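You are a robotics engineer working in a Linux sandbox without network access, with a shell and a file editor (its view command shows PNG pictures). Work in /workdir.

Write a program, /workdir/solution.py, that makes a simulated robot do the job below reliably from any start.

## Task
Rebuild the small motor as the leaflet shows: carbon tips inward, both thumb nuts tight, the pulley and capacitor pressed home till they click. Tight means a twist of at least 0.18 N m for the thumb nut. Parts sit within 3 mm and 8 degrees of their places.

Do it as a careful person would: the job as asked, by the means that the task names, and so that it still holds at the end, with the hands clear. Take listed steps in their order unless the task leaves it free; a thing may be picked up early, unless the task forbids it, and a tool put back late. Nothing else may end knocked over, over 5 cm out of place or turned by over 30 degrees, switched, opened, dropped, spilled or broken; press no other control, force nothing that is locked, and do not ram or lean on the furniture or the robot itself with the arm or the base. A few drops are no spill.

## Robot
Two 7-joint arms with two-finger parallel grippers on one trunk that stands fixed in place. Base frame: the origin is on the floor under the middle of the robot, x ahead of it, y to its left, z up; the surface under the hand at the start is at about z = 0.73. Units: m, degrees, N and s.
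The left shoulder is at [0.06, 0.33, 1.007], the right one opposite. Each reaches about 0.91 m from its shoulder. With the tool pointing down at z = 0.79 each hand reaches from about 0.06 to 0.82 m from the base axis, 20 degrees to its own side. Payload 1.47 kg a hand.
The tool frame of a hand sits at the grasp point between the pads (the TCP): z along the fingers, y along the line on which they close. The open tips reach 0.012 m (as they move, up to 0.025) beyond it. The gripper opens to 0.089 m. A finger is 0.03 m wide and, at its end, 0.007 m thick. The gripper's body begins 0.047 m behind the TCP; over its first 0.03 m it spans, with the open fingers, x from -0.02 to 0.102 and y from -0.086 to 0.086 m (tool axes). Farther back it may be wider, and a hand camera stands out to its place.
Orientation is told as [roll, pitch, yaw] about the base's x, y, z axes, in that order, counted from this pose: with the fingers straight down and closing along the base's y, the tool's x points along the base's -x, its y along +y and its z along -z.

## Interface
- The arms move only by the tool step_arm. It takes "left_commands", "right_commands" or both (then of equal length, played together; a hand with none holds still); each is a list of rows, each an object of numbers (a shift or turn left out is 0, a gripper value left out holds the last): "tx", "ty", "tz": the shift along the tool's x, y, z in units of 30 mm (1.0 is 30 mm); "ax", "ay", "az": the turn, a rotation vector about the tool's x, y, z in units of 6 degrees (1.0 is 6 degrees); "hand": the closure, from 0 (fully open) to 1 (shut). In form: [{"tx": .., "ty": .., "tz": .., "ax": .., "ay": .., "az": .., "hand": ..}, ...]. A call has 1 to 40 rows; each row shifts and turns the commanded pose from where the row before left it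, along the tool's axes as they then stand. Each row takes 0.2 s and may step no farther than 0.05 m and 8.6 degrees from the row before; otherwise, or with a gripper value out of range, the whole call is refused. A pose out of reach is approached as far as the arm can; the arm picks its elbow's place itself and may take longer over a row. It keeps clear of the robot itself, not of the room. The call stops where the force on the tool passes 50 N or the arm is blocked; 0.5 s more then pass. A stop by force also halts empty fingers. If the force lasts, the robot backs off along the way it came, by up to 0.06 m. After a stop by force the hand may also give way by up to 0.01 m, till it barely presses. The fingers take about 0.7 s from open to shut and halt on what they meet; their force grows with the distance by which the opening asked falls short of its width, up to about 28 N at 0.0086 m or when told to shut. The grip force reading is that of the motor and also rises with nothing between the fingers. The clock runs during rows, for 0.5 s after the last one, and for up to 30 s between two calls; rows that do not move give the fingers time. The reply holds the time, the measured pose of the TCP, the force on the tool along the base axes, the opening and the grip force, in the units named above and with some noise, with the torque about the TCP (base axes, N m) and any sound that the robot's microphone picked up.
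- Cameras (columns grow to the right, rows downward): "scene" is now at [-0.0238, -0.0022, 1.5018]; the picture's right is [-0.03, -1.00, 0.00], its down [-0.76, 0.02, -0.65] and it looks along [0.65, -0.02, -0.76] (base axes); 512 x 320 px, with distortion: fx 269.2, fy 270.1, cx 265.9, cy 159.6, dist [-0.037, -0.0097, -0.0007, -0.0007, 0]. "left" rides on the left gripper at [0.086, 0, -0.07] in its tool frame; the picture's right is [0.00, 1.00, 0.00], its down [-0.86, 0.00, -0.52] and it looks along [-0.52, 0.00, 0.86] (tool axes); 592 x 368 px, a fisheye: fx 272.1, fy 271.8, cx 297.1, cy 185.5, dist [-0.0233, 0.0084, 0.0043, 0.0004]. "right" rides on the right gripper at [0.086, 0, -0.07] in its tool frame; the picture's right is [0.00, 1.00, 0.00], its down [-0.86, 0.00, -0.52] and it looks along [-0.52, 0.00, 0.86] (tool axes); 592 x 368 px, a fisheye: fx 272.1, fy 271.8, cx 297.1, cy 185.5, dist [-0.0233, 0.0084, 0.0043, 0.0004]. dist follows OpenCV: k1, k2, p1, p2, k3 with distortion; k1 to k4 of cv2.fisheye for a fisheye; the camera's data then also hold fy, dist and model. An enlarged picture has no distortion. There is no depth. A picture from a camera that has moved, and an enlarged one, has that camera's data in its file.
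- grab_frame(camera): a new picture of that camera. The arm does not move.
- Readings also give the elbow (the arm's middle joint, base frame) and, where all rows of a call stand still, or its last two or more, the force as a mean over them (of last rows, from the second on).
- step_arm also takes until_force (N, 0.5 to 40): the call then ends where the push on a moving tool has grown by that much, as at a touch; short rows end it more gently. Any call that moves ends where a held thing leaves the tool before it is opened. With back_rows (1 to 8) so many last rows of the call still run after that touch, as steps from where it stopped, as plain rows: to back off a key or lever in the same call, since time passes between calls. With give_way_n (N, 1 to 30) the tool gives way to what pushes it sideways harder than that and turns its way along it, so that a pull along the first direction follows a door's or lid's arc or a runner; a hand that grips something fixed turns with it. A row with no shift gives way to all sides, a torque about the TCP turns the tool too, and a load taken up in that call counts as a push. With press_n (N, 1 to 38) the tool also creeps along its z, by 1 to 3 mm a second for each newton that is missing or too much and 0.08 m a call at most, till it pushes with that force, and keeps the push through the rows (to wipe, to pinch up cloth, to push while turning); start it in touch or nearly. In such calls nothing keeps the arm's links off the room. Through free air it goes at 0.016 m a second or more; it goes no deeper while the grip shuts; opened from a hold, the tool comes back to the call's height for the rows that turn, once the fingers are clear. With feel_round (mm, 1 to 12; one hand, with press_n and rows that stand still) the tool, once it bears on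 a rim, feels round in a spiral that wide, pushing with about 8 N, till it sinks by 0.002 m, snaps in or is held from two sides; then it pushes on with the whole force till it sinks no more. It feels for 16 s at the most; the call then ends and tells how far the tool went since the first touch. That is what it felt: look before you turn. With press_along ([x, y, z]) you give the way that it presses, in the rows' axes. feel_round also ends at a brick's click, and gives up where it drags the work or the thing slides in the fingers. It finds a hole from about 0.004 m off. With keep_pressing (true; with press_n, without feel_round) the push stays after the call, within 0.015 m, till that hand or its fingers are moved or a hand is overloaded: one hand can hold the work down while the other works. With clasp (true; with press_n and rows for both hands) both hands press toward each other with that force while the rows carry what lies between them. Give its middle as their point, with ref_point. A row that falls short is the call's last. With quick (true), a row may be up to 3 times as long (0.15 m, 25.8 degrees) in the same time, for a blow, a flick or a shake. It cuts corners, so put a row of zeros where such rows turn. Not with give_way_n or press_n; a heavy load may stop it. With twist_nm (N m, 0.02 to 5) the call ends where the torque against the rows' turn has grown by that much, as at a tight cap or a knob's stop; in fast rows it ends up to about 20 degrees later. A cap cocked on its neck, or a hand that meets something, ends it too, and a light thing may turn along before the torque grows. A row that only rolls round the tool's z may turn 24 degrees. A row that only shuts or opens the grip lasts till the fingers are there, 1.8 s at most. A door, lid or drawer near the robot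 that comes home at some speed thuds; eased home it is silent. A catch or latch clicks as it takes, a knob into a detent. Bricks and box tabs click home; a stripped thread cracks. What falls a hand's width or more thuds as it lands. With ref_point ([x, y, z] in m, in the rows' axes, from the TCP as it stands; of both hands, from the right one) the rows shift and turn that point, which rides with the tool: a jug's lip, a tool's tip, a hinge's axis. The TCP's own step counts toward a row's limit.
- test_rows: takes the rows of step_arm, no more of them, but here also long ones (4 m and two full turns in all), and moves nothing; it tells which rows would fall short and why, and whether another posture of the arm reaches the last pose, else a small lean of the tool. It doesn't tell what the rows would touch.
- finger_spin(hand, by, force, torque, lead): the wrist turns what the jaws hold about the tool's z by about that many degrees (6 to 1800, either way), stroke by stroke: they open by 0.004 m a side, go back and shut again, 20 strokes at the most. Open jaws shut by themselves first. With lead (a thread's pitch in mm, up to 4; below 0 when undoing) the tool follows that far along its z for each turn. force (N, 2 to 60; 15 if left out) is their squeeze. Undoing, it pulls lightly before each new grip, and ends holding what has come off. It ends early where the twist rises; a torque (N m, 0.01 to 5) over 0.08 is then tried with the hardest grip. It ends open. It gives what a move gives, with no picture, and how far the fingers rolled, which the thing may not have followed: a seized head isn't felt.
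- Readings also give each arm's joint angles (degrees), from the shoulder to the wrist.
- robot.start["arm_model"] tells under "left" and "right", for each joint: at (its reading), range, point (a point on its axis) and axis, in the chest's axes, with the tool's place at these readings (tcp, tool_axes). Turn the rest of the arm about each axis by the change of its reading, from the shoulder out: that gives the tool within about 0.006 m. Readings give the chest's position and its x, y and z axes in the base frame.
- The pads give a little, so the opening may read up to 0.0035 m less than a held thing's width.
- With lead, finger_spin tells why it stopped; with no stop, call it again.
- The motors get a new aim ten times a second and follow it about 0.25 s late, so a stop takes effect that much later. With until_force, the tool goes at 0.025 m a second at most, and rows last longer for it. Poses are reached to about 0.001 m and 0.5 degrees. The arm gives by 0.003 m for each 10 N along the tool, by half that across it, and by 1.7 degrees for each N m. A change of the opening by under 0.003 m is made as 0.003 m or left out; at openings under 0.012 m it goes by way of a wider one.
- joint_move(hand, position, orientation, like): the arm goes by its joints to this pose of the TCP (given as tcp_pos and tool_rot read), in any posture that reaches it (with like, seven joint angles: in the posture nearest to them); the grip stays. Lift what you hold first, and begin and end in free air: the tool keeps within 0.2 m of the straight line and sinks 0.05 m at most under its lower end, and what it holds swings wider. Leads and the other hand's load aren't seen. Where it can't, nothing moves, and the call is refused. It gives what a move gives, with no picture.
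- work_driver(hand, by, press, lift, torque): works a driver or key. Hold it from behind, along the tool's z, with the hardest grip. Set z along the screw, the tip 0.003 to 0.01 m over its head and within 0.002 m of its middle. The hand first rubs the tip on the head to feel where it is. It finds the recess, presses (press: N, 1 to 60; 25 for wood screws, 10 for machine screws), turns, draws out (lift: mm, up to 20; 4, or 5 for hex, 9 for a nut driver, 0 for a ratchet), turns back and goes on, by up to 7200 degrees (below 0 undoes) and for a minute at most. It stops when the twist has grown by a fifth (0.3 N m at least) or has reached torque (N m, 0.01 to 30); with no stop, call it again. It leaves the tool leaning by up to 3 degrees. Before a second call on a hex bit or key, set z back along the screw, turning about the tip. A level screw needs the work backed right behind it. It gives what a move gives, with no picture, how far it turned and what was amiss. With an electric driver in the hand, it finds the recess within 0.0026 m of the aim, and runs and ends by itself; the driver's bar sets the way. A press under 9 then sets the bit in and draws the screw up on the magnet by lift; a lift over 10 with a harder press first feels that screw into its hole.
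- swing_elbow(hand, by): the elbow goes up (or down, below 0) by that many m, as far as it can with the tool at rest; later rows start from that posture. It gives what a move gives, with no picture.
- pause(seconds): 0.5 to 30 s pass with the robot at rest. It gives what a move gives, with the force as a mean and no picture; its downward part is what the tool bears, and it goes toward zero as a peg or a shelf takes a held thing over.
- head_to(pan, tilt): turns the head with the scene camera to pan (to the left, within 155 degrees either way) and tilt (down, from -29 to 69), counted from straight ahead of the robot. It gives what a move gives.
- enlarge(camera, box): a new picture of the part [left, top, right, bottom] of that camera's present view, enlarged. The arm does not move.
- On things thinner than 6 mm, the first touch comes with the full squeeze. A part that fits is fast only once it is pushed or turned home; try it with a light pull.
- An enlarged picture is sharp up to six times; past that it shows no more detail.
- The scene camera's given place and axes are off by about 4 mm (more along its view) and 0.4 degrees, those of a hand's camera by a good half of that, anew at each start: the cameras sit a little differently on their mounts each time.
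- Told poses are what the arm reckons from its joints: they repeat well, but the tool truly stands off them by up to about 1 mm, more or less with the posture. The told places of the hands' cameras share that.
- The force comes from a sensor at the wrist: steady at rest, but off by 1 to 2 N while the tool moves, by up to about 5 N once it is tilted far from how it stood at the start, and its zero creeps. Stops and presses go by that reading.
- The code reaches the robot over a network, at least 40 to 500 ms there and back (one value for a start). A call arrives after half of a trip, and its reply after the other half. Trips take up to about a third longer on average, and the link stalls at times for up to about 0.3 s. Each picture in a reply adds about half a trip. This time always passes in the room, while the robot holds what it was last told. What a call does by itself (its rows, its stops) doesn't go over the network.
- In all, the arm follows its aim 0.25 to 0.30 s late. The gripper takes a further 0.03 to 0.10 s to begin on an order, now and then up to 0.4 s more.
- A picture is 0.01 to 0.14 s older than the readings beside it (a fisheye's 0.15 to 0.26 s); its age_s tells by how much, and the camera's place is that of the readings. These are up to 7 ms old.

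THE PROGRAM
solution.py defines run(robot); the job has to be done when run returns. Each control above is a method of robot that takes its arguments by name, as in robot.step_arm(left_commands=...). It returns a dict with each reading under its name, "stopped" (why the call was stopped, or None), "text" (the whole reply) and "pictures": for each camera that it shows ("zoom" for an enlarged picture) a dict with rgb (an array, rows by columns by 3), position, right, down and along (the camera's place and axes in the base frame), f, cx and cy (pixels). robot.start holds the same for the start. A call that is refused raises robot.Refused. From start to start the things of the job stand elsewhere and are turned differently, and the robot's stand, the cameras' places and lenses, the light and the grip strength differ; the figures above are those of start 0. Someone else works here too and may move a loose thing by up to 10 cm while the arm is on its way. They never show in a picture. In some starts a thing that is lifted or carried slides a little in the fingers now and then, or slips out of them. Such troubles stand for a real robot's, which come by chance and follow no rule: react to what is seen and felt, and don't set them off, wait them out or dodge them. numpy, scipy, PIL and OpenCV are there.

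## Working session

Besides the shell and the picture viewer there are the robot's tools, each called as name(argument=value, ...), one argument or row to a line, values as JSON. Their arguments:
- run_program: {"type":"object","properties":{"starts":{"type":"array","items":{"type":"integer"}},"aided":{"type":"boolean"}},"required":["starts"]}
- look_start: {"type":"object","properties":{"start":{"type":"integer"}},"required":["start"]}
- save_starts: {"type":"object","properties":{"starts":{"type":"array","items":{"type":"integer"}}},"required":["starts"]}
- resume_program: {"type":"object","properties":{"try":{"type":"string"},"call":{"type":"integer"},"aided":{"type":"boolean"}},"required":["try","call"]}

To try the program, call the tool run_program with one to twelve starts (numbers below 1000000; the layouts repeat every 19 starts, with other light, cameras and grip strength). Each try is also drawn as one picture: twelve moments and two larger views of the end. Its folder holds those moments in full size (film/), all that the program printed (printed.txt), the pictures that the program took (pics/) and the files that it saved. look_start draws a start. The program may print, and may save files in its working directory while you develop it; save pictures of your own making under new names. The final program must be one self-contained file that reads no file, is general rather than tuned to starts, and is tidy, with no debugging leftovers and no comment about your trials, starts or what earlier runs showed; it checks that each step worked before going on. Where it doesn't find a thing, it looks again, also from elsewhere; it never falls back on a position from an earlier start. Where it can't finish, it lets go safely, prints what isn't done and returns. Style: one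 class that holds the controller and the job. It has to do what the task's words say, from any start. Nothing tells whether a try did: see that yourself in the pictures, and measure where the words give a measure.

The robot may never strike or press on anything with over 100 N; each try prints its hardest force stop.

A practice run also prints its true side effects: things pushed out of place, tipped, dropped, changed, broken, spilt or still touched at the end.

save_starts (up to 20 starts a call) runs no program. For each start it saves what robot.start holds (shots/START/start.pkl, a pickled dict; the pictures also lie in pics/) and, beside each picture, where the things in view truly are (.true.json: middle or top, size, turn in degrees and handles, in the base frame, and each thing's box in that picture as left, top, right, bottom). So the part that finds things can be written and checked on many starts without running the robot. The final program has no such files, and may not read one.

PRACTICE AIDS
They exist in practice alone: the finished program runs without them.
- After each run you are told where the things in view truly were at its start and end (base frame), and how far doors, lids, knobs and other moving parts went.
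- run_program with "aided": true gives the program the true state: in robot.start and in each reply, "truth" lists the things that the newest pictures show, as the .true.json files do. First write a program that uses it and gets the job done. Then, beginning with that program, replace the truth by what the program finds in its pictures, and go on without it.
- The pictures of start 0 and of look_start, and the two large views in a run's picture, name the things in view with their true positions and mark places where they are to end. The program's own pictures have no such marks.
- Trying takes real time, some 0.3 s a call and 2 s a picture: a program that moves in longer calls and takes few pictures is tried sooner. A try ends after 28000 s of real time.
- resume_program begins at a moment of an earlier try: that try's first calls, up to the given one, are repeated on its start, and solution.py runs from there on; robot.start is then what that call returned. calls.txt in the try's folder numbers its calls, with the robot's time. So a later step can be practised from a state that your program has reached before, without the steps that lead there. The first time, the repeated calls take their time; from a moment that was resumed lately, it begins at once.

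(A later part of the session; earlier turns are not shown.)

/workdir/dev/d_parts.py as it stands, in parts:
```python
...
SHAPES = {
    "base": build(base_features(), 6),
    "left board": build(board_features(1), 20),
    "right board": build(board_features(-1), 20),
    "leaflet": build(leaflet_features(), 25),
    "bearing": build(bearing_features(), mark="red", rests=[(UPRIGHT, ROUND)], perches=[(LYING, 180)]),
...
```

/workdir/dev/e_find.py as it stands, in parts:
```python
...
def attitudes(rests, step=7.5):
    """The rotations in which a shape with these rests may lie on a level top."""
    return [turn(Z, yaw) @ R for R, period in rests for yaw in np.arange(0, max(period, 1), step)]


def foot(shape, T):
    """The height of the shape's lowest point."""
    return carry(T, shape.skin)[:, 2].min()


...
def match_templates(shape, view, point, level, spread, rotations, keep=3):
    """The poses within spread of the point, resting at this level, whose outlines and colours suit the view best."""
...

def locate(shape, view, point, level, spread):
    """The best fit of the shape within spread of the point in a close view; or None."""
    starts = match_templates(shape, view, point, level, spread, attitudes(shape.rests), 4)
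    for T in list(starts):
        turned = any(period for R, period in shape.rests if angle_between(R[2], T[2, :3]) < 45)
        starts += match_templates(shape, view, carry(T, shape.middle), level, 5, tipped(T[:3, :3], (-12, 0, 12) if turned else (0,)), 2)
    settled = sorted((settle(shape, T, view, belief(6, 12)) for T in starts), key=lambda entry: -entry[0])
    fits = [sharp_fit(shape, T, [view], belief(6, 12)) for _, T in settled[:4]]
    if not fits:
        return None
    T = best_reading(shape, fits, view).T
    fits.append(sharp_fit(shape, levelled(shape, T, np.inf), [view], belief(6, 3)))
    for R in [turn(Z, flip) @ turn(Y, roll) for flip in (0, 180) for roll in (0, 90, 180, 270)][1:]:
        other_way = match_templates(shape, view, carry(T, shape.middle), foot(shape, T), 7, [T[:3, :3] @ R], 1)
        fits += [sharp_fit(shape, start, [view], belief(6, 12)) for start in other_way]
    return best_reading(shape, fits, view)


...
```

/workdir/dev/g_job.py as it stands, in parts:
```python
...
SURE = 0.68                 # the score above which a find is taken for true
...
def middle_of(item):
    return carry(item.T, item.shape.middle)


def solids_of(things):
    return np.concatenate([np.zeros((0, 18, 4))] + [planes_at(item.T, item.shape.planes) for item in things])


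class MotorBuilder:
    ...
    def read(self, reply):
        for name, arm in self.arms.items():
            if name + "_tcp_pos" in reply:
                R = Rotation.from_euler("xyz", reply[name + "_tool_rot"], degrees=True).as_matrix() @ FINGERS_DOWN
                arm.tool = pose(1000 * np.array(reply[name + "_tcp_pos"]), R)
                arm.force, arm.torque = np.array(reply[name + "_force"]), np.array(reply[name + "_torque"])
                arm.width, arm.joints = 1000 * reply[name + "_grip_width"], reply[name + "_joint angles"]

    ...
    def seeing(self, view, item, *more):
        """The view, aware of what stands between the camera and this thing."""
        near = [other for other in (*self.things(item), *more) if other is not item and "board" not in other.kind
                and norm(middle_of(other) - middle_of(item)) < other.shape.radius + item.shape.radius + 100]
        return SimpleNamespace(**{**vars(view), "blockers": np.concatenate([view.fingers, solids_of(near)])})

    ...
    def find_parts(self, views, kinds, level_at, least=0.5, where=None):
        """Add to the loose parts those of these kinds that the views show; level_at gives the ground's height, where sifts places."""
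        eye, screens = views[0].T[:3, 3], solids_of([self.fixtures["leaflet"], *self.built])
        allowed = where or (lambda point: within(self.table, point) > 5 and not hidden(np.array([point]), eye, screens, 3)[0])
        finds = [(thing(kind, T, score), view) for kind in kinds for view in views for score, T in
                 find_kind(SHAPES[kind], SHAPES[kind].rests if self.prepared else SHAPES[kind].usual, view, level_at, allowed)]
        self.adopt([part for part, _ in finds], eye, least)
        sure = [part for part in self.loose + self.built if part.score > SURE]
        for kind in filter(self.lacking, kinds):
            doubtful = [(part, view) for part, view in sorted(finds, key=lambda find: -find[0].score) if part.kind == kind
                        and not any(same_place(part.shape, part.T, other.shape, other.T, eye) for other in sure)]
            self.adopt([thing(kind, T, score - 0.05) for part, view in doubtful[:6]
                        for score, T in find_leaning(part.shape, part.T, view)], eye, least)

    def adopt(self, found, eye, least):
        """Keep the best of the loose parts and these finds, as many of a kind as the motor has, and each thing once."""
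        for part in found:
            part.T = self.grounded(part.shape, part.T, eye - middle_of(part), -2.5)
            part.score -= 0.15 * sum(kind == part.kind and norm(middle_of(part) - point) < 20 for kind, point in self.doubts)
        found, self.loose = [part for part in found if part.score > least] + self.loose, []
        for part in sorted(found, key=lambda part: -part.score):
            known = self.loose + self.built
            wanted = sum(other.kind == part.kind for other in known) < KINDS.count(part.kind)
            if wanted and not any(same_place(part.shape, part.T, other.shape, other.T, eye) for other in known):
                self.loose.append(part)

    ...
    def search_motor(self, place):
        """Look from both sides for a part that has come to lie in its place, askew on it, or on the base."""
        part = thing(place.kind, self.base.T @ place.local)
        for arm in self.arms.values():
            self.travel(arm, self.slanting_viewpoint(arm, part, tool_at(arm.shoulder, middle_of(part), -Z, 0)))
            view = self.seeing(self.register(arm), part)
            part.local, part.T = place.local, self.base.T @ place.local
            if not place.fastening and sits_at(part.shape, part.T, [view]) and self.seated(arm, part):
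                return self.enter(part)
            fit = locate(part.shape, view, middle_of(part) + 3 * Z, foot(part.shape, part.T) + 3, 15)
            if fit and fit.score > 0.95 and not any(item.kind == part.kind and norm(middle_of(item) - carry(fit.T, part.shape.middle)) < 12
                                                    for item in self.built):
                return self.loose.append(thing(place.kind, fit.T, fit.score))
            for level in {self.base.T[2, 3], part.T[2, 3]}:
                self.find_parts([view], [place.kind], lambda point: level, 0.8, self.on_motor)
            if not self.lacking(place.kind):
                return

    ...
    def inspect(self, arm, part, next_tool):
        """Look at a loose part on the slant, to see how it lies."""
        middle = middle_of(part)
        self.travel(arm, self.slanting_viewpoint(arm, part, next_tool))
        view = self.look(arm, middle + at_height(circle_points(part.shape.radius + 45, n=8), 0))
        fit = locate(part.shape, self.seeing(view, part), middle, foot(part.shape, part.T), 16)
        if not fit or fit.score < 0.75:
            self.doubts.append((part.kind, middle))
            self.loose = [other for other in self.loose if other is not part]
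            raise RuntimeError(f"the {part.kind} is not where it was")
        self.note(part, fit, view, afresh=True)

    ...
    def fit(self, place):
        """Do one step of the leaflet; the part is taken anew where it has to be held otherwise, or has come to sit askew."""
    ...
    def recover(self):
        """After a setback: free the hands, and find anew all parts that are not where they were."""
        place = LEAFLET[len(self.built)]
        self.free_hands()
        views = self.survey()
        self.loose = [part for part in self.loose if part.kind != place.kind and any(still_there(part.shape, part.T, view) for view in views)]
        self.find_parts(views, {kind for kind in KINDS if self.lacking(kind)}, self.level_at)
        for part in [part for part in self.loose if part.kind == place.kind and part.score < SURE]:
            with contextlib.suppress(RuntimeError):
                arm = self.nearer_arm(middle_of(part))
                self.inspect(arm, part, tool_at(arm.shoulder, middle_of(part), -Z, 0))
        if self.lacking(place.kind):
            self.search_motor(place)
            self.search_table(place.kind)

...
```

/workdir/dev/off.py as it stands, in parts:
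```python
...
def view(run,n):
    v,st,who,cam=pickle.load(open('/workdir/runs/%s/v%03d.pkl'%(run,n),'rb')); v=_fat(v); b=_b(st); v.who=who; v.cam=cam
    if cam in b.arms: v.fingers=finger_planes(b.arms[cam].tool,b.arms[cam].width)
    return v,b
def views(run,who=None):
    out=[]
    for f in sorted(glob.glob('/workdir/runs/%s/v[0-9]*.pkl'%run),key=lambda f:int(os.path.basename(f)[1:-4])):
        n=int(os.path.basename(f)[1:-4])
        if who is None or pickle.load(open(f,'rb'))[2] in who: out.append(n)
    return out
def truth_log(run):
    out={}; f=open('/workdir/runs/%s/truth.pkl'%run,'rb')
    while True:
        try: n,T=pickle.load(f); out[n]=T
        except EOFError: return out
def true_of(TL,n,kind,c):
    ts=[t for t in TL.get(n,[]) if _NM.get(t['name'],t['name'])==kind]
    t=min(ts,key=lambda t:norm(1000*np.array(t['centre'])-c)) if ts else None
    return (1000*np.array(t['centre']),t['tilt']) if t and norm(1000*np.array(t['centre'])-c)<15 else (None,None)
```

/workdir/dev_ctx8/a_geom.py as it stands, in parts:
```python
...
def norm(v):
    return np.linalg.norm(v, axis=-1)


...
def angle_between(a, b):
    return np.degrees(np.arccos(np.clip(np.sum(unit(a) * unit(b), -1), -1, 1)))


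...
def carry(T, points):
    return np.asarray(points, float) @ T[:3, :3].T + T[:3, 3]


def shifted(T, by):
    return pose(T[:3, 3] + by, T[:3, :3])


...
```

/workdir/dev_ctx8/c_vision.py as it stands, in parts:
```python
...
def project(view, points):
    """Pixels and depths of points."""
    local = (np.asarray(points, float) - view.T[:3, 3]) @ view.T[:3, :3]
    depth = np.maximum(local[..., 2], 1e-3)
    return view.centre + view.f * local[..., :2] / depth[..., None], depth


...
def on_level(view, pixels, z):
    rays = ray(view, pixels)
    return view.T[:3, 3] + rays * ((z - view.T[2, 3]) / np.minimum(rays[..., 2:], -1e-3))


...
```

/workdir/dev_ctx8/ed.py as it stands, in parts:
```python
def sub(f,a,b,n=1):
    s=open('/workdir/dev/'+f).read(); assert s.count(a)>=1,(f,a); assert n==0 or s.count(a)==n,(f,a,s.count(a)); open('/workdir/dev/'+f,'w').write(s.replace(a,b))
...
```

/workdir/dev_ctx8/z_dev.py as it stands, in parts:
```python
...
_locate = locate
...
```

```bash
cd /workdir && cat dev/z_dev.py dev/off.py dev/mk.py dev/lg.sh dev/ed.py; cat dev/b_shapes.py | sed -n 1,168p
```

```text
# ======== dev only
import pickle, time, traceback, sys, base64, zlib
_LOG = open("log.txt", "w")
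_N = [0, 0.0, 0]; _TF = open("truth.pkl", "wb")
def L(*a):
    _LOG.write("[%d %.0f] " % (_N[0], _N[1]) + " ".join(str(np.round(x, 2)) if isinstance(x, (np.ndarray, float, np.floating)) else str(x) for x in a) + "\n"); _LOG.flush()
np.set_printoptions(suppress=True, linewidth=200)
def _pd(T):
    return "%s z%s yaw%.1f" % (np.round(T[:3, 3], 1), np.round(T[:3, 2], 3), np.degrees(np.arctan2(T[1, 0], T[0, 0])))
def _slim(o):
    if isinstance(o, SimpleNamespace):
        if hasattr(o, "planes"): return ("SHAPE", [k for k, v in SHAPES.items() if v is o][0])
        return SimpleNamespace(**{k: (v.astype(np.uint8) if k == "rgb" else {} if k == "cache" else _slim(v)) for k, v in vars(o).items()})
    if isinstance(o, dict): return {k: _slim(v) for k, v in o.items()}
    if isinstance(o, list): return [_slim(v) for v in o]
    return o
def _fat(o):
    if isinstance(o, tuple) and len(o) == 2 and isinstance(o[0], str) and o[0] == "SHAPE": return SHAPES[o[1]]
    if isinstance(o, SimpleNamespace): return SimpleNamespace(**{k: v.astype(np.float32) if k == "rgb" else _fat(v) for k, v in vars(o).items()})
    if isinstance(o, dict): return {k: _fat(v) for k, v in o.items()}
    if isinstance(o, list): return [_fat(v) for v in o]
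    return o
def _state(b): return _slim({k: v for k, v in vars(b).items() if k != "robot"})
_call = MotorBuilder.call
def call(self, control, **a):
    try: r = _call(self, control, **a)
    except _RuntimeError: _N[0] += 1; raise
    _N[0] += 1; _N[1] = r.get("t", _N[1])
    if r.get("truth"): _TR[0] = r["truth"]; pickle.dump((_N[0], r["truth"]), _TF); _TF.flush()
    if control == "enlarge": return r
    h = a.get("hand") or ("left" if "left_commands" in a else "right" if "right_commands" in a else None)
    arm = self.arms.get(h); extra = {k: v for k, v in a.items() if "commands" not in k and k != "hand"}
    snd = [l for l in r["text"].split("\n") if not l.startswith(("left_", "right_", "t:", "chest", "head", "truth")) and "joints allow" not in l]
    if control == "finger_spin": snd.append(str(r.get("fingers rolled")))
    if arm is None: L(control, extra, snd)
    else: L(" ", control[:6], h[0], len(a.get(h + "_commands", [])), extra or "", np.round(arm.tool[:3, 3], 1), "F", np.round(arm.force, 1), "M", arm.torque, "w%.1f" % arm.width, np.round(arm.joints).astype(int) if twisted(arm.joints) else "", *[l.replace("the force on the tool changed by as much as was asked; the commanded pose now lies on the row's line, as far along as the tool got", "FORCE") for l in snd if l.strip()])
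    return r
MotorBuilder.call = call
_drive = MotorBuilder.drive
def drive(self, arm, poses, **o):
    r = _drive(self, arm, poses, **o); d = difference(arm.tool, poses[-1])
    if norm(d[:3]) > 0.9 or norm(d[3:]) > 0.006: L("     off", np.round(d[:3], 1), np.round(np.degrees(d[3:]), 1))
    return r
MotorBuilder.drive = drive
_zoom = MotorBuilder.zoom
def zoom(self, camera, box, mount):
    v = _zoom(self, camera, box, mount); v.n = _N[0]
    st = _state(self); st.pop("head", None)
    pickle.dump((_slim(v), st, sys._getframe(2).f_code.co_name, camera), open("v%03d.pkl" % v.n, "wb")); L("  view", camera, np.round(box), sys._getframe(2).f_code.co_name)
    return v
MotorBuilder.zoom = zoom
_sharp = sharp_fit
def sharp_fit(shape, T, view, *a, **k):
    f = _sharp(shape, T, view, *a, **k); who = sys._getframe(1).f_code.co_name
    if who not in ("locate", "<listcomp>", "<lambda>", "follow_up", "calibrate_hand", "calibrate_head"):
        d = difference(f.T, T); L("    fit", who, [k for k, v in SHAPES.items() if v is shape][0], "sup%.2f sc%.2f" % (f.support, f.score), _pd(f.T), "d", np.round(d[:3], 1), np.round(np.degrees(d[3:]), 1))
    return f
def _wrap(name, after):
    f = getattr(MotorBuilder, name)
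    def g(self, *a, **k):
        t0 = time.process_time(); r = f(self, *a, **k); after(self, r, time.process_time() - t0, *a); return r
    setattr(MotorBuilder, name, g)
def _gd(o):
    t = o.tool; return "yaw%.0f lean%.0f roll%.0f c%.1f l%.1f" % (np.degrees(np.arctan2(t[1, 1], t[0, 1])) - 90, np.degrees(np.arcsin(t[2, 0])), np.degrees(np.arcsin(t[2, 1])), o.cost, o.lift)
def _md(m): return "%s %s" % (np.round(m[:3, 3], 2), np.round(rotvec(m[:3, :3]), 2))
_wrap("plan", lambda s, r, t, part, *a: r[2] is None or L("    plan", part.kind, "%.1f" % r[0], r[1].hand, "w", r[1].hold.width, np.round(r[1].hold.T[:3, 3]), _gd(r[1]), "|", _gd(r[2]), "" if getattr(r[2], "final", 0) else "STAGE"))
_wrap("note", lambda s, r, t, part, *a: L("    note", part.kind, "sc%.2f" % part.score, np.round(middle_of(part), 1), "z%s" % np.round(part.T[:3, 2], 2), _tr(part)))
_wrap("calibrate_hand", lambda s, r, t, arm: L("MOUNT", arm.name, _md(arm.mount), "base", _pd(s.base.T)))
_wrap("calibrate_head", lambda s, r, t, v: L("MOUNT head", _md(s.head_mount), *[k + " " + _pd(f.T) for k, f in s.fixtures.items()]))
_wrap("find_parts", lambda s, r, t, *a: L("PARTS %.0fs" % t, *["%s %.2f %s up%.1f;" % (p.kind, p.score, np.round(middle_of(p)).astype(int), p.T[2, 2]) for p in s.loose if p.kind in a[1]]))
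_TR = [[]]
_NM = {'ball bearing':'bearing','brush plate':'plate','brush holder':'holder','spacer sleeve':'sleeve','small stator':'stator','wound rotor':'rotor','cooling fan':'fan','bearing bracket':'bracket','thumb nut':'nut'}
def _tr(part):
    c = [t for t in _TR[0] if _NM.get(t["name"], t["name"]) == part.kind and "centre" in t]
    if not c: return ""
    t = min(c, key=lambda t: norm(1000 * np.array(t["centre"]) - middle_of(part)))
    return "ERR%s tilt %.1f/%s" % (np.round(middle_of(part) - 1000 * np.array(t["centre"]), 1), angle_between(part.T[:3, 2], Z), t.get("tilt"))
def _sight(s, r, t, arm):
    p = arm.load; c = pose(p.shape.middle); d = difference(p.grip @ c, p.taken @ c); L("    sight", p.kind, np.round(d[:3], 1), np.round(np.degrees(d[3:]), 1), _tr(p))
_wrap("sight", _sight)
def _glimpse(s, arm):
    px = raw_pixel(s.lenses["scene"], s.head.T, middle_of(arm.load)); c = np.clip(px - (48, 26), 0, (416, 260)); s.zoom("scene", (*c, *(c + (96, 60))), s.head_mount)
_wrap("sight", lambda s, r, t, arm: GLIMPSE and _glimpse(s, arm))
GLIMPSE = False
_held = fit_held
def fit_held(*a):
    f = _held(*a); L("    held sup%.2f sc%.2f" % (f.support, f.score)); return f
_wrap("lower", lambda s, r, t, arm, seat, place, end, free: L("    SHORT %.1f gate %.1f end %.1f dF" % (r, place.gates[0], end), np.round(arm.force - free, 1)))
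_wrap("free_spots", lambda s, r, t, *a: L("    spots", *[np.round(p) for p in r]))
_sits = sits_at
def sits_at(shape, T, view):
    r = _sits(shape, T, view); L("    SITS", r, len(view), _tr(SimpleNamespace(kind=[k for k, v in SHAPES.items() if v is shape][0], T=T, shape=shape))); return r
_locate = locate
def locate(*a):
    f = _locate(*a); f and (f.score < 0.9) and L("    locate sc%.2f sup%.2f" % (f.score, f.support)); return f
_follow = follow_up
def follow_up(*a):
    f = _follow(*a); (f.score < 0.9) and L("    follow sc%.2f sup%.2f" % (f.score, f.support)); return f
def _guard(name):
    f = getattr(MotorBuilder, name)
    def g(self, *a):
        k = len(self.built)
        if name != "prepare":
            L("==== STEP", k, KINDS[k], "call", _N[0], name if name != "fit" else "")
            self._recover = name == "recover"
            pickle.dump((_N[0], _state(self)), open("state%02d%s.pkl" % (k, "_%d" % _N[0] if self.setbacks else ""), "wb"))
            if k >= UNTIL: raise KeyboardInterrupt
        try: return f(self, *a)
        except RuntimeError: raise
        except Exception: L("!!!! ERROR", traceback.format_exc()); print(traceback.format_exc()[-500:]); raise
    setattr(MotorBuilder, name, g)
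for _name in ("fit", "recover", "prepare"): _guard(_name)
SABOTAGE = []
_come = MotorBuilder.come_over
def come_over(self, arm, leave, place):
    if arm.load.kind in SABOTAGE:
        SABOTAGE.remove(arm.load.kind); s = np.random.default_rng(int(arm.aim[0, 3] * 10)).uniform(0, 0.85)
        goal = self.raised(arm, pose(arm.aim[:3, 3] * (1 - s) + leave.tool[:3, 3] * s, arm.aim[:3, :3])[None])[0]
        self.travel(arm, within_reach(arm.shoulder, goal)); o = arm.opening; self.grip(arm, o + 20); self.grip(arm, o)
        raise RuntimeError("test drop at %.2f" % s)
    return _come(self, arm, leave, place)
MotorBuilder.come_over = come_over
_RuntimeError = RuntimeError
class RuntimeError(_RuntimeError):
    def __init__(self, m): super().__init__(m); L("!!!! SETBACK", m); print("[%d] %s" % (_N[0], m))
def run(robot):
    b = MotorBuilder(robot)
    try:
        if STATES:
            here = np.r_[b.arms["left"].tool[:3, 3], b.arms["right"].tool[:3, 3]]
            sts = [pickle.loads(zlib.decompress(base64.b64decode(s))) for s in STATES]
            n, st = min(sts, key=lambda s: norm(here - np.r_[s[1]["arms"]["left"].tool[:3, 3], s[1]["arms"]["right"].tool[:3, 3]]))
            vars(b).update(_fat(st)); b.read(robot.start); _N[0] = n; b.prepared = True
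            if st.get("_recover"): b.recover()
        if "experiment" in globals(): experiment(b)
        else: b.run()
    except KeyboardInterrupt: pass
    except Exception: L(traceback.format_exc()); print(traceback.format_exc()[-600:])
    pickle.dump((_N[0], _state(b)), open("state_end.pkl", "wb"))
    print("built", len(b.built), "t", _N[1], "calls", _N[0], "cpu %.0f" % time.process_time())
# offline helper: loads the dev build without running; state(), view()
import os,sys,glob,time
os.chdir('/tmp')
_D='/workdir/dev/'
for _f in 'dv a_geom b_shapes c_vision d_parts e_find f_plan g_job z_dev'.split(): exec(compile(open(_D+_f+'.py').read(),_f,'exec'),globals())
UNTIL=99
def L(*a): print(*[np.round(x,2) if isinstance(x,(np.ndarray,float)) else x for x in a])
def _b(st):
    b=MotorBuilder.__new__(MotorBuilder); vars(b).update(dict(prepared=True,setbacks=0,misses=[],doubts=[],clicked=False)); vars(b).update(_fat(st))
    for p in b.loose: p.detours=None
    b.misses=[]
    for a in b.arms.values(): a.berth=np.array([330.0, 580 * a.side, 1010])
    return b
def state(run,k):
    return _b(pickle.load(open('/workdir/runs/%s/state%s.pkl'%(run,'%02d'%k if isinstance(k,int) else k),'rb'))[1])
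def view(run,n):
    v,st,who,cam=pickle.load(open('/workdir/runs/%s/v%03d.pkl'%(run,n),'rb')); v=_fat(v); b=_b(st); v.who=who; v.cam=cam
    if cam in b.arms: v.fingers=finger_planes(b.arms[cam].tool,b.arms[cam].width)
    return v,b
def views(run,who=None):
    out=[]
    for f in sorted(glob.glob('/workdir/runs/%s/v[0-9]*.pkl'%run),key=lambda f:int(os.path.basename(f)[1:-4])):
        n=int(os.path.basename(f)[1:-4])
        if who is None or pickle.load(open(f,'rb'))[2] in who: out.append(n)
    return out
def truth_log(run):
    out={}; f=open('/workdir/runs/%s/truth.pkl'%run,'rb')
    while True:
        try: n,T=pickle.load(f); out[n]=T
        except EOFError: return out
def true_of(TL,n,kind,c):
    ts=[t for t in TL.get(n,[]) if _NM.get(t['name'],t['name'])==kind]
    t=min(ts,key=lambda t:norm(1000*np.array(t['centre'])-c)) if ts else None
    return (1000*np.array(t['centre']),t['tilt']) if t and norm(1000*np.array(t['centre'])-c)<15 else (None,None)
# usage: mk.py final | mk.py dev UNTIL [state.pkl ...] [exp.py]
import sys,zlib,base64
D='/workdir/dev/'
head='"""Rebuilds the small motor as its leaflet shows. Lengths are in mm and angles in degrees, unless said otherwise."""\n'
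s=head+'\n\n'.join(open(D+f+'.py').read() for f in 'a_geom b_shapes c_vision d_parts e_find f_plan g_job'.split())
if sys.argv[1]=='dev':
    s+=open(D+'z_dev.py').read()+'UNTIL=%s\nSTATES=%r\n'%(sys.argv[2],[base64.b64encode(zlib.compress(open(f,'rb').read())).decode() for f in sys.argv[3:] if f.endswith('.pkl')])
    for f in sys.argv[3:]:
        if f.endswith('.py'): s+=open(f).read()
compile(s,'s','exec'); open('/workdir/solution.py','w').write(s); print(len(s.split('\n')),'lines')
#!/bin/bash
# lg.sh RUN [from-step [to-step]] : compact log without plain moves
awk -v a=${2:-0} -v b=${3:-99} '/==== STEP/{k=$5} (k=="" && a==0)||(k!="" && k>=a && k<=b)' /workdir/runs/$1/log.txt | grep -av "fit fit_base\|fit sits_at\|joint_ \|  view \|   off \|^  File\|^    \(self\|return\|~\|else\|raise\)\|^  *[~^]" | awk '!/step_a [lr] [0-9]+  \[/ || /stopped|reach|sound|heard/' | awk '/ plan /{p=$0;next} /==== STEP/{p=""} /until_force/&&p{print p;p=""} {print}' | sed 's/  */ /g; s/M \[[^]]*\]//; s/\[ /[/g' | cut -c1-${W:-210}
def sub(f,a,b,n=1):
    s=open('/workdir/dev/'+f).read(); assert s.count(a)>=1,(f,a); assert n==0 or s.count(a)==n,(f,a,s.count(a)); open('/workdir/dev/'+f,'w').write(s.replace(a,b))
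def redo(f,start,end,new):
    s=open('/workdir/dev/'+f).read(); i=s.index(start); j=s.index(end,i+1) if end else len(s); open('/workdir/dev/'+f,'w').write(s[:i]+new+s[j:])
# ---------------------------------------------------------------- shapes
# A shape is a list of features: convex solids, edges that show in pictures, and painted surface points.

# Each paint's mean and spread of log(red / green), log(blue / green) and log brightness, counted from the table's.
COLOURS = {
    "green": ((0.00, 0.00, -0.20), (0.06, 0.06, 0.50)), "wood": ((0.35, -0.16, 0.25), (0.05, 0.055, 0.45)),
    "paper": ((0.22, 0.00, 0.70), (0.07, 0.10, 0.35)),
    "black": ((0.22, 0.02, -0.95), (0.11, 0.11, 0.35)), "grey": ((0.21, 0.06, 0.25), (0.05, 0.06, 0.35)),
    "steel": ((0.22, 0.03, 0.25), (0.07, 0.08, 0.50)), "brass": ((0.47, -0.78, -0.05), (0.12, 0.26, 0.55)),
    "copper": ((0.85, -0.47, -0.20), (0.17, 0.20, 0.55)), "red": ((0.80, 0.00, 0.00), (0.17, 0.08, 0.45)),
    "brown": ((0.58, -0.12, -0.15), (0.07, 0.08, 0.45)), "blue": ((-0.20, 0.65, 0.00), (0.22, 0.24, 0.60)),
    "cream": ((0.235, -0.07, 0.35), (0.035, 0.05, 0.35)), "iron": ((0.26, -0.03, -0.25), (0.07, 0.08, 0.35)),
}
PAINTS = list(COLOURS)


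def circle_points(r, at=(0, 0), n=16, start=0.0, end=360.0):
    a = np.radians(start + (end - start) * (np.arange(n) + 0.5) / n)
    return np.c_[np.cos(a), np.sin(a)] * r + at


def rectangle(x0, x1, y0, y1):
    return np.array([[x0, y0], [x1, y0], [x1, y1], [x0, y1]], float)


def quartered(corners):
    """The outline of which these corners are the first quadrant."""
    q = np.array(corners, float)
    return np.vstack([q, q[::-1] * [-1, 1], -q, q[::-1] * [1, -1]])


def at_height(points, z):
    return np.c_[points, np.full(len(points), float(z))]


def line(p, q):
    p, q = np.array(p, float), np.array(q, float)
    n = int(np.clip(norm(q - p) / 1.7 + 0.37, 2, 16))
    return [("edge", p + (q - p) * ((np.arange(n) + 0.7) / (n + 0.4))[:, None], np.tile(unit(q - p), (n, 1)))]


def rim(r, z, at=(0, 0), start=0.0, end=360.0):
    n = int(np.clip(r * 3.7, 14, 56) * (end - start) / 360 + 1.37)
    ring = circle_points(1.0, n=n, start=start, end=end)
    return [("edge", at_height(ring * r + at, z), at_height(ring[:, ::-1] * [-1, 1], 0))]


def contour(polygon, z):
    return sum((line([*p, z], [*q, z]) for p, q in zip(polygon, np.roll(polygon, -1, 0))), [])


def uprights(corners, z0, z1):
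    return sum((line([*p, z0], [*p, z1]) for p in corners), [])


def flanks(r, z0, z1, at=(0, 0)):
    """The two outlines of a cylinder, which depend on where it is seen from."""
    return [("flank", np.array([*at, r, z0, z1], float))]


def solid(polygon, z0, z1, paint=None, lid=None):
    return [("solid", np.array(polygon, float), z0, z1, paint, lid or paint)]


def patch(points, z, paint, normal=1):
    return [("patch", at_height(points, z), np.tile(Z * normal, (len(points), 1)), paint)]


def block(polygon, z0, z1, paint):
    return solid(polygon, z0, z1, paint) + contour(polygon, z0) + contour(polygon, z1) + uprights(polygon, z0, z1)


def cylinder(r, z0, z1, paint, at=(0, 0), lid=None, bevel=0.0):
    body = solid(circle_points(r - bevel, at, 16 if r > 8 else 8), z0, z1, paint, lid)
    return body + rim(r - bevel, z0, at) + rim(r - bevel, z1, at) + flanks(r, z0, z1, at)


def prism_planes(polygon, z0, z1):
    """Outward normals and offsets of a convex prism, repeated up to 18 planes."""
    middle = polygon.mean(0)
    side = np.roll(polygon, -1, 0) - polygon
    normals = unit(side[:, ::-1] * [1, -1])
    normals *= np.sign(np.sum(normals * (polygon - middle), 1))[:, None]
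    planes = np.vstack([np.c_[normals, np.zeros(len(side)), np.sum(normals * polygon, 1)], [0, 0, 1, z1], [0, 0, -1, -z0]])
    return planes[np.arange(18) % len(planes)]


def prism_skin(polygon, z0, z1, step):
    """Points on a convex prism, their normals, and whether they lie on its upper face."""
    planes = prism_planes(polygon, z0, z1)
    points, normals = [], []
    heights = np.linspace(z0, z1, int((z1 - z0) / step + 0.99) + 1)
    for p, q, plane in zip(polygon, np.roll(polygon, -1, 0), planes):
        n = int(norm(q - p) / step + 0.99)
        for z in heights:
            points.append(at_height(p + (q - p) * (np.arange(n) / n)[:, None], z))
            normals.append(np.tile(plane[:3], (n, 1)))
    low, high = polygon.min(0), polygon.max(0)
    grid = np.array(list(itertools.product(*(np.arange(a + step / 2, b, step) for a, b in zip(low, high))))).reshape(-1, 2)
    grid = grid[(grid @ planes[:len(polygon), :2].T - planes[:len(polygon), 3]).max(1) < -0.5]
    for z, sign in ((z0, -1), (z1, 1)):
        points.append(at_height(grid, z))
        normals.append(np.tile(Z * sign, (len(grid), 1)))
    return np.vstack(points), np.vstack(normals)


def depth_in(planes, points):
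    """How deep each point lies in each solid; below zero it is outside by at least that much."""
    return -(points @ planes[..., :3].reshape(-1, 3).T - planes[..., 3].ravel()).reshape(len(points), -1, 18).max(2)


def planes_at(T, planes):
    normals = planes[..., :3] @ T[:3, :3].T
    return np.concatenate([normals, (planes[..., 3] + normals @ T[:3, 3])[..., None]], -1)


def hidden(points, eye, planes, slack=0.2):
    """Whether the line from each point to the eye passes through one of the solids."""
    if not len(planes) or not len(points):
        return np.zeros(len(points), bool)
    flat = planes.reshape(-1, 4).astype(np.float32)
    start = points.astype(np.float32) @ flat[:, :3].T - flat[:, 3] + slack
    rate = eye.astype(np.float32) @ flat[:, :3].T - flat[:, 3] + slack - start
    rate[np.abs(rate) < 1e-6] = 1e-6
    crossing = -start / rate
    shape = (len(points), len(planes), 18)
    enters = np.where(rate < 0, crossing, 0).reshape(shape).max(2)
    leaves = np.where(rate > 0, crossing, 1).reshape(shape).min(2)
    return (enters < leaves).any(1)


def build(features, step=3.0, mark=None, rests=(), perches=()):
    of = lambda kind: [f[1:] for f in features if f[0] == kind]
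    planes = np.array([prism_planes(*s[:3]) for s in of("solid")])
    skin, painted = [], [(p, n, np.full(len(p), PAINTS.index(paint))) for p, n, paint in of("patch")]
    for polygon, z0, z1, paint, lid in of("solid"):
        points, normals = prism_skin(polygon, z0, z1, step)
        outside = depth_in(planes, points + 0.3 * normals).max(1) < 0
        skin.append(points[outside])
        upper = normals[:, 2] > 0.5
        inner = (normals[:, 2] != 0) | ((points[:, 2] > z0) & (points[:, 2] < z1))
        for mask, colour in ((~upper, paint), (upper, lid)):
            if colour in PAINTS:
                keep = mask & outside & inner
                painted.append((points[keep], normals[keep], np.full(keep.sum(), PAINTS.index(colour))))
    skin = np.vstack(skin)
    middle = (skin.min(0) + skin.max(0)) / 2
    stack = lambda rows, k, width: np.concatenate([r[k] for r in rows]) if rows else np.zeros((0, width))
    return SimpleNamespace(
        planes=planes, corners=[np.vstack([at_height(s[0], s[1]), at_height(s[0], s[2])]) for s in of("solid")],
        skin=skin, middle=middle, radius=norm(skin - middle).max(),
        edges=stack(of("edge"), 0, 3), tangents=stack(of("edge"), 1, 3), flanks=[f[0] for f in of("flank")],
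        spots=stack(painted, 0, 3), spot_normals=stack(painted, 1, 3), paints=stack(painted, 2, 0), mark=mark,
        usual=list(rests), rests=[*rests, *perches])


def outline(shape, eye):
    """Edge points and their tangents, with the cylinders' flanks as they show from the eye (shape's frame)."""
    points, tangents = [shape.edges], [shape.tangents]
    for x, y, r, z0, z1 in shape.flanks:
        towards = eye[:2] - (x, y)
        spread = np.arccos(min(r / max(norm(towards), 1e-6), 1.0))
        for a in np.arctan2(towards[1], towards[0]) + np.array([-spread, spread]):
            foot = x + r * np.cos(a), y + r * np.sin(a)
            _, along, direction = line([*foot, z0], [*foot, z1])[0]
            points.append(along)
            tangents.append(direction)
    return np.vstack(points), np.vstack(tangents)
```

```bash
cd /workdir && cp -r dev dev_ctx9 && cat > /tmp/e1.py <<'EOF'
exec(open('/workdir/dev/ed.py').read())
sub('g_job.py','''        """Add to the loose parts those of these kinds that the views show; level_at gives the ground's height, where sifts places."""
        eye, screens = views[0].T[:3, 3], solids_of([self.fixtures["leaflet"], *self.built])
''','''        """Add to the loose parts those of these kinds that the views show; level_at gives the ground's height, where sifts places."""
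        eye, screens = views[0].T[:3, 3], solids_of([self.fixtures["leaflet"], *self.built])
        close = eye[2] < self.head.T[2, 3] - 200
''')
sub('g_job.py','SHAPES[kind].rests if self.prepared else SHAPES[kind].usual','SHAPES[kind].rests if close else SHAPES[kind].usual')
sub('g_job.py','part.score -= 0.15 * sum(','part.score -= 0.25 * sum(')
EOF
python /tmp/e1.py && grep -n "search_table\|SETBACK" runs/024_start79/log.txt | head -40; tail -3 runs/024_start79/log.txt | cut -c1-300; ls runs/024_start79 | grep state
```

```text
67:[42 155] !!!! SETBACK the left hand was stopped: stopped in row 6 (left hand): the held thing left the tool; the commanded pose is now the measured one
276:[142 454] !!!! SETBACK the left hand was stopped: stopped in row 11 (left hand): the held thing left the tool; the commanded pose is now the measured one
762:[368 1138] !!!! SETBACK the washer does not lie as it did
791:[383 1182] !!!! SETBACK test drop at 0.36
858:[416 1265] !!!! SETBACK the washer is not where it was
875:[424 1288] !!!! SETBACK the washer does not lie as it did
887:[430 1304] !!!! SETBACK the washer is not where it was
899:[436 1320] !!!! SETBACK the washer is not where it was
935:[445 1362] !!!! SETBACK the washer is not where it was
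946:[451 1377] !!!! SETBACK the washer is not where it was
977:[459 1416] !!!! SETBACK the washer is not where it was
989:[465 1434] !!!! SETBACK the washer is not where it was
1010:[471 1456] !!!! SETBACK the washer is not where it was
1022:[477 1471] !!!! SETBACK the washer is not where it was
1047:[482 1489] !!!! SETBACK the washer is not where it was
1058:[488 1503] !!!! SETBACK the washer is not where it was
1082:[493 1523] !!!! SETBACK the washer is not where it was
1093:[499 1537] !!!! SETBACK the washer is not where it was
1125:[507 1572] !!!! SETBACK the washer is not where it was
1136:[513 1586] !!!! SETBACK the washer is not where it was
1156:[519 1609] !!!! SETBACK the washer is not where it was
[519 1609] !!!! SETBACK the washer is not where it was
[520 1615]   step_a r 17  [ 329.1 -579.8 1011.1] F [-0.3 -1.5  0.1] M [ 0.22 -0.06 -0.01] w24.6 
[520 1615]      off [-0.9  0.2  1.1] [-0.1 -0.2 -0.1]
state00.pkl
state00_42.pkl
state00_46.pkl
state01.pkl
state02.pkl
state03.pkl
state03_142.pkl
state03_147.pkl
state04.pkl
state05.pkl
state06.pkl
state07.pkl
state08.pkl
state09.pkl
state10.pkl
state11.pkl
state12.pkl
state12_368.pkl
state12_373.pkl
state12_383.pkl
state12_387.pkl
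state13.pkl
state13_416.pkl
state13_420.pkl
state13_424.pkl
state13_428.pkl
state13_430.pkl
state13_442.pkl
state13_445.pkl
state13_457.pkl
state13_459.pkl
state13_467.pkl
state13_471.pkl
state13_479.pkl
state13_482.pkl
state13_490.pkl
state13_493.pkl
state13_504.pkl
state13_507.pkl
state13_516.pkl
state_end.pkl
```

```bash
cd /workdir && cat > /tmp/e1.py <<'EOF'
exec(open('/workdir/dev/ed.py').read())
sub('g_job.py','if part.kind == place.kind and part.score < SURE]:','if part.kind == place.kind and part.score < SURE + 0.12]:')
EOF
python /tmp/e1.py && cat > /tmp/t1.py <<'EOF'
exec(open('/workdir/dev/off.py').read())
# locate with perches on earlier inspect views: does it still agree with truth?
import random
for run in ('024_start84','024_start85'):
    TL=truth_log(run)
    for n in views(run,('inspect',)):
        v,b=view(run,n)
        c=on_level(v,v.centre,745)
        part=min(b.loose,key=lambda p:norm(project(v,middle_of(p))[0]-v.centre))
        if part.kind not in ('washer','bearing','fan','plate','bracket','stator'): continue
        t0=time.time()
        f=_locate(part.shape,b.seeing(v,part),middle_of(part),foot(part.shape,part.T),16)
        m=carry(f.T,part.shape.middle); t,tilt=true_of(TL,n,part.kind,m)
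        print(run,n,part.kind,'%.2f'%f.score,None if t is None else np.round(m-t,1),'%.0f'%angle_between(f.T[:3,2],Z),tilt,'%.1fs'%(time.time()-t0),flush=True)
EOF
python /tmp/t1.py 2>&1 | grep -v "^    fit"
```

```text
024_start84 79 stator 0.01 None 100 None 1.8s
024_start84 169 stator 1.14 [-0.1  0.4 -0.7] 0 0 1.8s
024_start84 186 bearing 0.97 [0.8 3.  5.6] 68 6 1.0s
024_start84 245 washer 0.15 None 88 None 0.7s
024_start84 261 bracket 1.17 [-1.7  0.1  0.7] 1 0 1.6s
024_start84 280 washer 1.21 [-0.6  0.3  2.1] 2 0 0.7s
024_start84 294 washer 1.20 [-2.8 -0.5 -1.8] 1 0 0.8s
024_start84 312 washer 1.12 [-1.   2.7  1. ] 2 0 0.8s
024_start84 331 bearing 1.02 [-2.4  0.6  2.1] 180 0 1.2s
024_start85 61 plate 1.18 [-0.4 -0.6  0.2] 0 0 2.5s
024_start85 105 stator 0.37 [-4.5 11.9  7. ] 87 0 2.0s
024_start85 178 bearing 0.00 None 90 None 0.8s
024_start85 199 fan 0.99 [ 0.9  4.6 -3.9] 1 0 1.7s
024_start85 280 washer 1.17 [-0.1 -0.7 -0.5] 177 0 0.7s
024_start85 299 washer 1.18 [-0.4 -2.4 -3.7] 178 0 0.7s
024_start85 363 bearing 0.00 [-5.6  0.7 12.3] 90 21 1.4s
024_start85 406 washer 1.20 [ 2.3  1.  -5. ] 180 0 0.8s
024_start85 433 washer 1.21 [ 1.  -2.7 -2.3] 3 0 0.8s
024_start85 450 washer 1.26 [-1.5  0.8  0.9] 1 0 0.7s
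```

```bash
cd /workdir && cat > /tmp/t1.py <<'EOF'
exec(open('/workdir/dev/off.py').read())
import re
for run in sys.argv[1:]:
    TL=truth_log(run); log=open('/workdir/runs/%s/log.txt'%run).read().split('\n')
    for i,l in enumerate(log):
        m=re.match(r'\[(\d+) \d+\]\s+view \w+ .* inspect',l)
        if not m: continue
        n=int(m.group(1)); nt=[x for x in log[i:i+12] if ' note ' in x and x.startswith('[%d '%n)]
        if not nt: continue
        kind=nt[0].split(' note ')[1].split()[0]
        if kind not in ('washer','bearing','fan','plate','bracket','stator'): continue
        pos=np.array([float(x) for x in re.search(r'sc[\d.]+ \[([^\]]*)\]',nt[0]).group(1).split()])
        v,b=view(run,n)
        part=min([p for p in b.loose if p.kind==kind],key=lambda p:norm(middle_of(p)-pos))
        f=_locate(part.shape,b.seeing(v,part),middle_of(part),foot(part.shape,part.T),16)
        m=carry(f.T,part.shape.middle); t,tilt=true_of(TL,n,part.kind,m)
        print(run,n,part.kind,'%.2f'%f.score,np.round(m-pos,1),None if t is None else np.round(m-t,1),'%.0f'%angle_between(f.T[:3,2],Z),tilt,flush=True)
EOF
(python /tmp/t1.py 024_start84 024_start85 022_start57 2>&1 | grep -v "^    fit" > /tmp/o1 &  python /tmp/t1.py 024_start76 024_start79 022_start59 022_start64 2>&1 | grep -v "^    fit" > /tmp/o2; wait); sleep 5; cat /tmp/o1 /tmp/o2
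```

```text
024_start84 38 bearing 1.14 [-1.   0.6 -1.6] [-2.8  0.3 -1.2] 1 0
024_start84 61 plate 1.12 [ 0.   0.5 -0.6] [-0.3  0.7 -0.2] 0 0
024_start84 169 stator 1.14 [-0.1 -0.5 -0.7] [-0.1  0.4 -0.7] 0 0
024_start84 245 fan 1.24 [-0.  -0.4 -0.6] [-1.8 -1.1 -0.3] 0 0
024_start84 261 bracket 1.17 [0. 0. 0.] [-1.7  0.1  0.7] 1 0
024_start84 280 washer 1.16 [2.2 1.6 3.7] [0.3 1.5 3.8] 2 0
024_start84 294 washer 1.17 [1.4 1.3 2.6] [-0.4  1.6  2.7] 178 0
024_start84 312 washer 1.12 [-0.   0.5  0.8] [-1.   2.7  1. ] 2 0
024_start84 331 bearing 1.02 [-0.4  1.1  1.5] [-2.4  0.6  2.1] 180 0
024_start85 38 bearing 1.09 [0.3 2.2 3. ] [0.3 2.6 3.9] 179 0
024_start85 61 plate 1.18 [ 0.  -0.3 -0.3] [-0.4 -0.6  0.2] 0 0
024_start85 178 stator 1.14 [ 0.1 -0.2 -0.3] [-1.1  0.5 -0. ] 0 0
024_start85 262 fan 1.21 [ 0.9  0.7 -1.6] [ 1.   1.1 -1. ] 0 0
024_start85 280 bracket 1.20 [-0.  -1.  -1.3] [ 0.4 -0.2 -0.4] 1 0
024_start85 299 washer 1.18 [-1.  -4.3 -6.1] [-0.7 -4.5 -5.9] 0 0
024_start85 313 washer 1.10 [-1.8  0.5  2.6] [-1.5  0.   2.8] 178 0
024_start85 338 washer 1.19 [-0.8  0.2  1.2] [-0.3  0.3  1.6] 2 0
024_start85 363 washer 1.24 [-0.5  0.7  1.2] [-0.5  0.3  1.2] 1 0
024_start85 377 washer 1.24 [-0.7 -0.6 -1.4] [-0.7 -0.6 -1.4] 2 0
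024_start85 390 washer 1.06 [-2.1  2.2 -4.4] [-2.2  1.4 -4.4] 180 0
024_start85 406 washer 1.20 [ 2.4  2.3 -5. ] [ 2.3  1.  -5. ] 180 0
024_start85 419 washer 1.16 [-2.3  0.5 -3.5] [-2.3 -0.  -3.5] 180 0
024_start85 433 washer 1.21 [ 0.5 -1.4 -2.3] [ 1.  -2.7 -2.3] 3 0
024_start85 450 washer 1.26 [-0.6  0.4  0.9] [-1.5  0.8  0.9] 1 0
024_start85 474 bearing 0.92 [-2.7 -1.4 -4.4] [4.5 1.1 5.9] 154 21
022_start57 37 washer 1.19 [-1.7 -1.4 -3. ] [-0.  -0.5 -3.2] 1 0
024_start76 40 bearing 1.09 [-1.2 -1.1 -2.2] [-1.  -0.4 -0.9] 175 6
024_start76 61 plate 1.11 [-0.  -0.2  0.4] [-0.1 -0.9  0.7] 0 0
024_start76 178 stator 1.14 [-0.1  0.3  0.4] [0.2 0.1 0.4] 0 0
024_start76 274 fan 1.24 [0.  0.  0.1] [ 0.7 -1.7 -0.1] 0 0
024_start76 299 bracket 1.16 [-0.2  2.9 -3.9] [-0.5 -1.4 -0.3] 21 21
024_start76 318 washer 1.16 [1.4 1.2 2.6] [ 1.9 -0.5  2.4] 2 0
024_start76 337 washer 1.17 [2.  1.3 3.2] [ 1.9 -0.9  3. ] 3 0
024_start76 358 washer 1.10 [-1.7  2.6 -4.5] [-1.5  1.2 -4.5] 0 0
024_start76 373 washer 1.07 [ 3.7  3.2 -6.9] [-1.7 -3.1  1.9] 151 31
024_start76 401 bearing 0.99 [3.8 0.2 2.4] [ 3.9 -0.2  2.8] 110 0
024_start79 32 bearing 1.10 [-2.4 -2.8 -4.9] [-0.1  1.2  1.4] 159 22
024_start79 48 bearing 1.09 [-0.2  0.2 -0.3] [-0.2  1.   0.1] 1 180
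024_start79 71 plate 1.12 [ 0.  -0.4  0.6] [-0.7  0.1  1.2] 0 0
024_start79 244 stator 1.14 [ 1.9  1.1 -3.1] [-1.2  0.2  0.6] 12 12
024_start79 325 fan 1.05 [-0.2  1.5 -2.1] [ 0.7  2.  -1.7] 0 0
024_start79 341 bracket 1.17 [-0.1  2.  -2.7] [1.  0.6 0. ] 7 7
024_start79 360 washer 1.16 [-0.1 -0.1 -0.2] [ 0.2 -0.8 -0. ] 2 0
024_start79 375 washer 1.22 [ 2.9  1.5 -4.5] [ 4.1  1.6 -4.3] 179 0
024_start79 389 washer 1.18 [-3.4  2.1 -5.4] [-3.3  3.  -5.2] 179 0
024_start79 422 washer 0.70 [-0.8  2.5 -1.1] None 145 None
022_start59 37 bearing 1.14 [-0.9  1.9 -2.8] [ 0.3  2.2 -2.4] 1 0
022_start59 59 plate 1.14 [ 0.1 -0.8 -1.1] [ 0.3 -0.1 -0.8] 0 0
022_start59 182 stator 1.08 [-1.3  2.2 -3.4] [ 0.2 -0.3 -0.7] 12 12
022_start64 38 bearing 1.05 [-0.6 -2.4 -3.4] [-2.5  0.9 -2.5] 178 0
022_start64 61 plate 1.17 [ 0.  -0.1 -0.2] [-2.2  0.2  0.5] 0 0
022_start64 181 stator 1.01 [ 0.6 -0.3 -1. ] [-1.9  0.7 -0.5] 1 0
```

```bash
cd /workdir && grep -a -A3 "^\[401 " runs/024_start76/log.txt | cut -c1-200 | head; cat dev/show.py | head -20; python dev/show.py 024_start76 401 401r
```

```text
[401 940]   view right [406. 131. 511. 236.] inspect
[401 940]     note bearing sc1.08 [518.1 107.6 734.4] z[ 0. -0. -1.] ERR[ 0.1 -0.4  0.4] tilt 180.0/0
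[401 940]     plan bearing 4.3 right w 30 [10.  0. 27.] yaw-100 lean-0 roll0 c1.5 l0.0 | yaw-165 lean0 roll-0 c1.0 l3.2 
[402 944]   step_a r 13  [516.9  99.  793.1] F [0.2 0.4 0.7] M [-0.03  0.03 -0.01] w38.9 
[402 944]      off [0.6 1.2 0.9] [-0.  -0.2  0.1]
[403 944]   view right [239. 125. 354. 239.] close_up
# show.py RUN N[:kind] ... : views with the believed poses drawn in
exec(open('/workdir/dev/off.py').read())
run=sys.argv[1]; ims=[]; lab=[]
for a in sys.argv[2:]:
    n=int(a.rstrip('r')); v,b=view(run,n); items=[]
    if not a.endswith('r'):
        for arm in b.arms.values():
            if arm.load: arm.load.T=arm.tool@arm.load.grip
        its=[*b.things(),*[arm.load for arm in b.arms.values() if arm.load]]
        im=(255*(v.rgb/255)**0.8).astype('u1')[:,:,::-1].copy()
        for it in its:
            if it.kind in('leaflet','left board','right board'): continue
            vv=b.seeing(v,it,*its[len(b.things()):]) if hasattr(v,'fingers') else v
            p,t,s=seen_edges(it.shape,it.T,vv)
            for q in project(v,carry(it.T,p[s]))[0]: cv2.circle(im,(int(q[0]*16),int(q[1]*16)),12,(255,0,255),-1,cv2.LINE_AA,4)
    else: im=draw(v,[])
    ims.append(im); lab.append('%d %s'%(n,v.who))
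sheet(ims,min(3,len(ims)),labels=lab)
```

View /tmp/m.png

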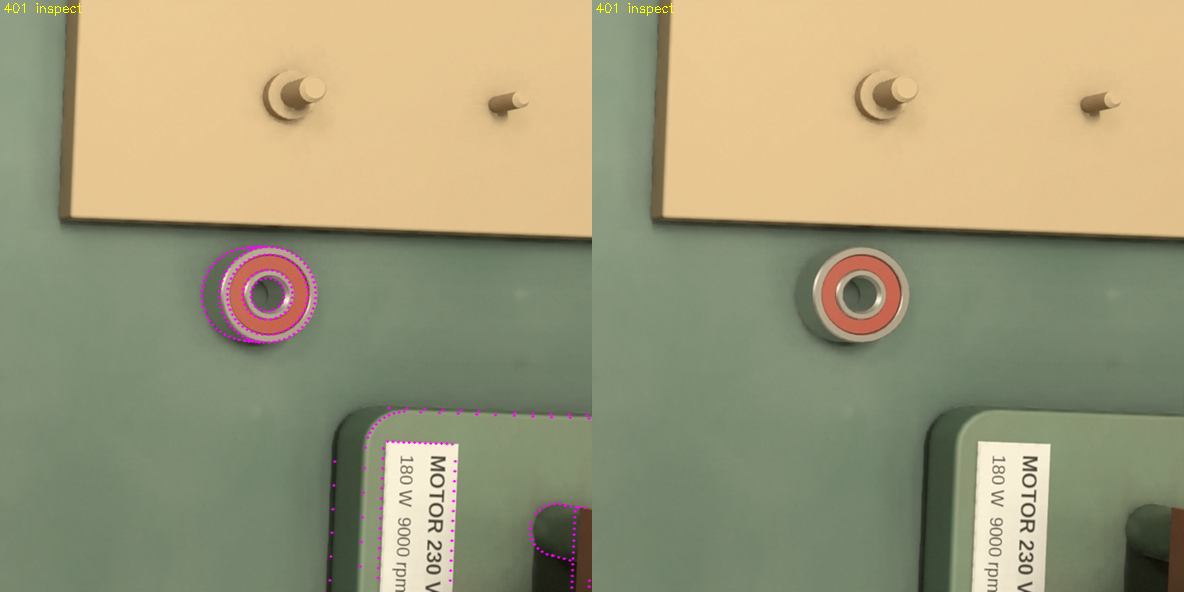

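```bash
cd /workdir && cat > /tmp/e1.py <<'EOF'
exec(open('/workdir/dev/ed.py').read())
sub('e_find.py','''def locate(shape, view, point, level, spread):
    """The best fit of the shape within spread of the point in a close view; or None."""
    starts = match_templates(shape, view, point, level, spread, attitudes(shape.rests), 4)
''','''def perched(shape, T):
    """Whether the shape at T stands on a narrow side."""
    return all(angle_between(R[2], T[2, :3]) > 50 for R, _ in shape.usual) and len(shape.rests) > len(shape.usual)


def locate(shape, T, view, spread):
    """The best fit of the shape within spread of T in a close view, or None; unlike T on or off a perch, it must show better."""
    groups = filter(None, (shape.usual, shape.rests[len(shape.usual):]))
    fits = filter(None, (locate_resting(shape, rests, view, carry(T, shape.middle), foot(shape, T), spread) for rests in groups))
    return max(fits, key=lambda fit: fit.score + 0.15 * (perched(shape, fit.T) == perched(shape, T)), default=None)


def locate_resting(shape, rests, view, point, level, spread):
    """The best fit of the shape within spread of the point, on or near one of these rests; or None."""
    starts = match_templates(shape, view, point, level, spread, attitudes(rests), 4)
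''')
sub('e_find.py','''for R, period in shape.rests if angle_between(R[2], T[2, :3]) < 45)''','''for R, period in rests if angle_between(R[2], T[2, :3]) < 45)''')
sub('g_job.py','locate(part.shape, view, middle_of(part) + 3 * Z, foot(part.shape, part.T) + 3, 15)','locate(part.shape, shifted(part.T, 3 * Z), view, 15)')
sub('g_job.py','locate(part.shape, self.seeing(view, part), middle, foot(part.shape, part.T), 16)','locate(part.shape, part.T, self.seeing(view, part), 16)')
sub('z_dev.py','("locate", "<listcomp>"','("locate_resting", "<listcomp>"')
EOF
python /tmp/e1.py && sed -i 's/_locate(part.shape,b.seeing(v,part),middle_of(part),foot(part.shape,part.T),16)/_locate(part.shape,part.T,b.seeing(v,part),16)/' /tmp/t1.py && (python /tmp/t1.py 024_start84 024_start85 022_start57 2>&1 | grep -v "^    fit" > /tmp/o1 &  python /tmp/t1.py 024_start76 024_start79 022_start59 022_start64 2>&1 | grep -v "^    fit" > /tmp/o2; wait); sleep 8; cat /tmp/o1 /tmp/o2 | awk '{a=$(NF-1); if (a>90) a=180-a; b=$NF; if (b>90) b=180-b; d=a-b; if (d<0) d=-d; if (d>4) print}'; cat /tmp/o1 /tmp/o2 | wc -l
```

```text
024_start85 474 bearing 0.92 [-2.7 -1.4 -4.4] [4.5 1.1 5.9] 154 21
024_start79 422 washer 0.80 [-0.6 -3.5 -4.9] None 17 None
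52
```

```bash
cd /workdir && python dev/mk.py dev 19
```

```text
2241 lines
```

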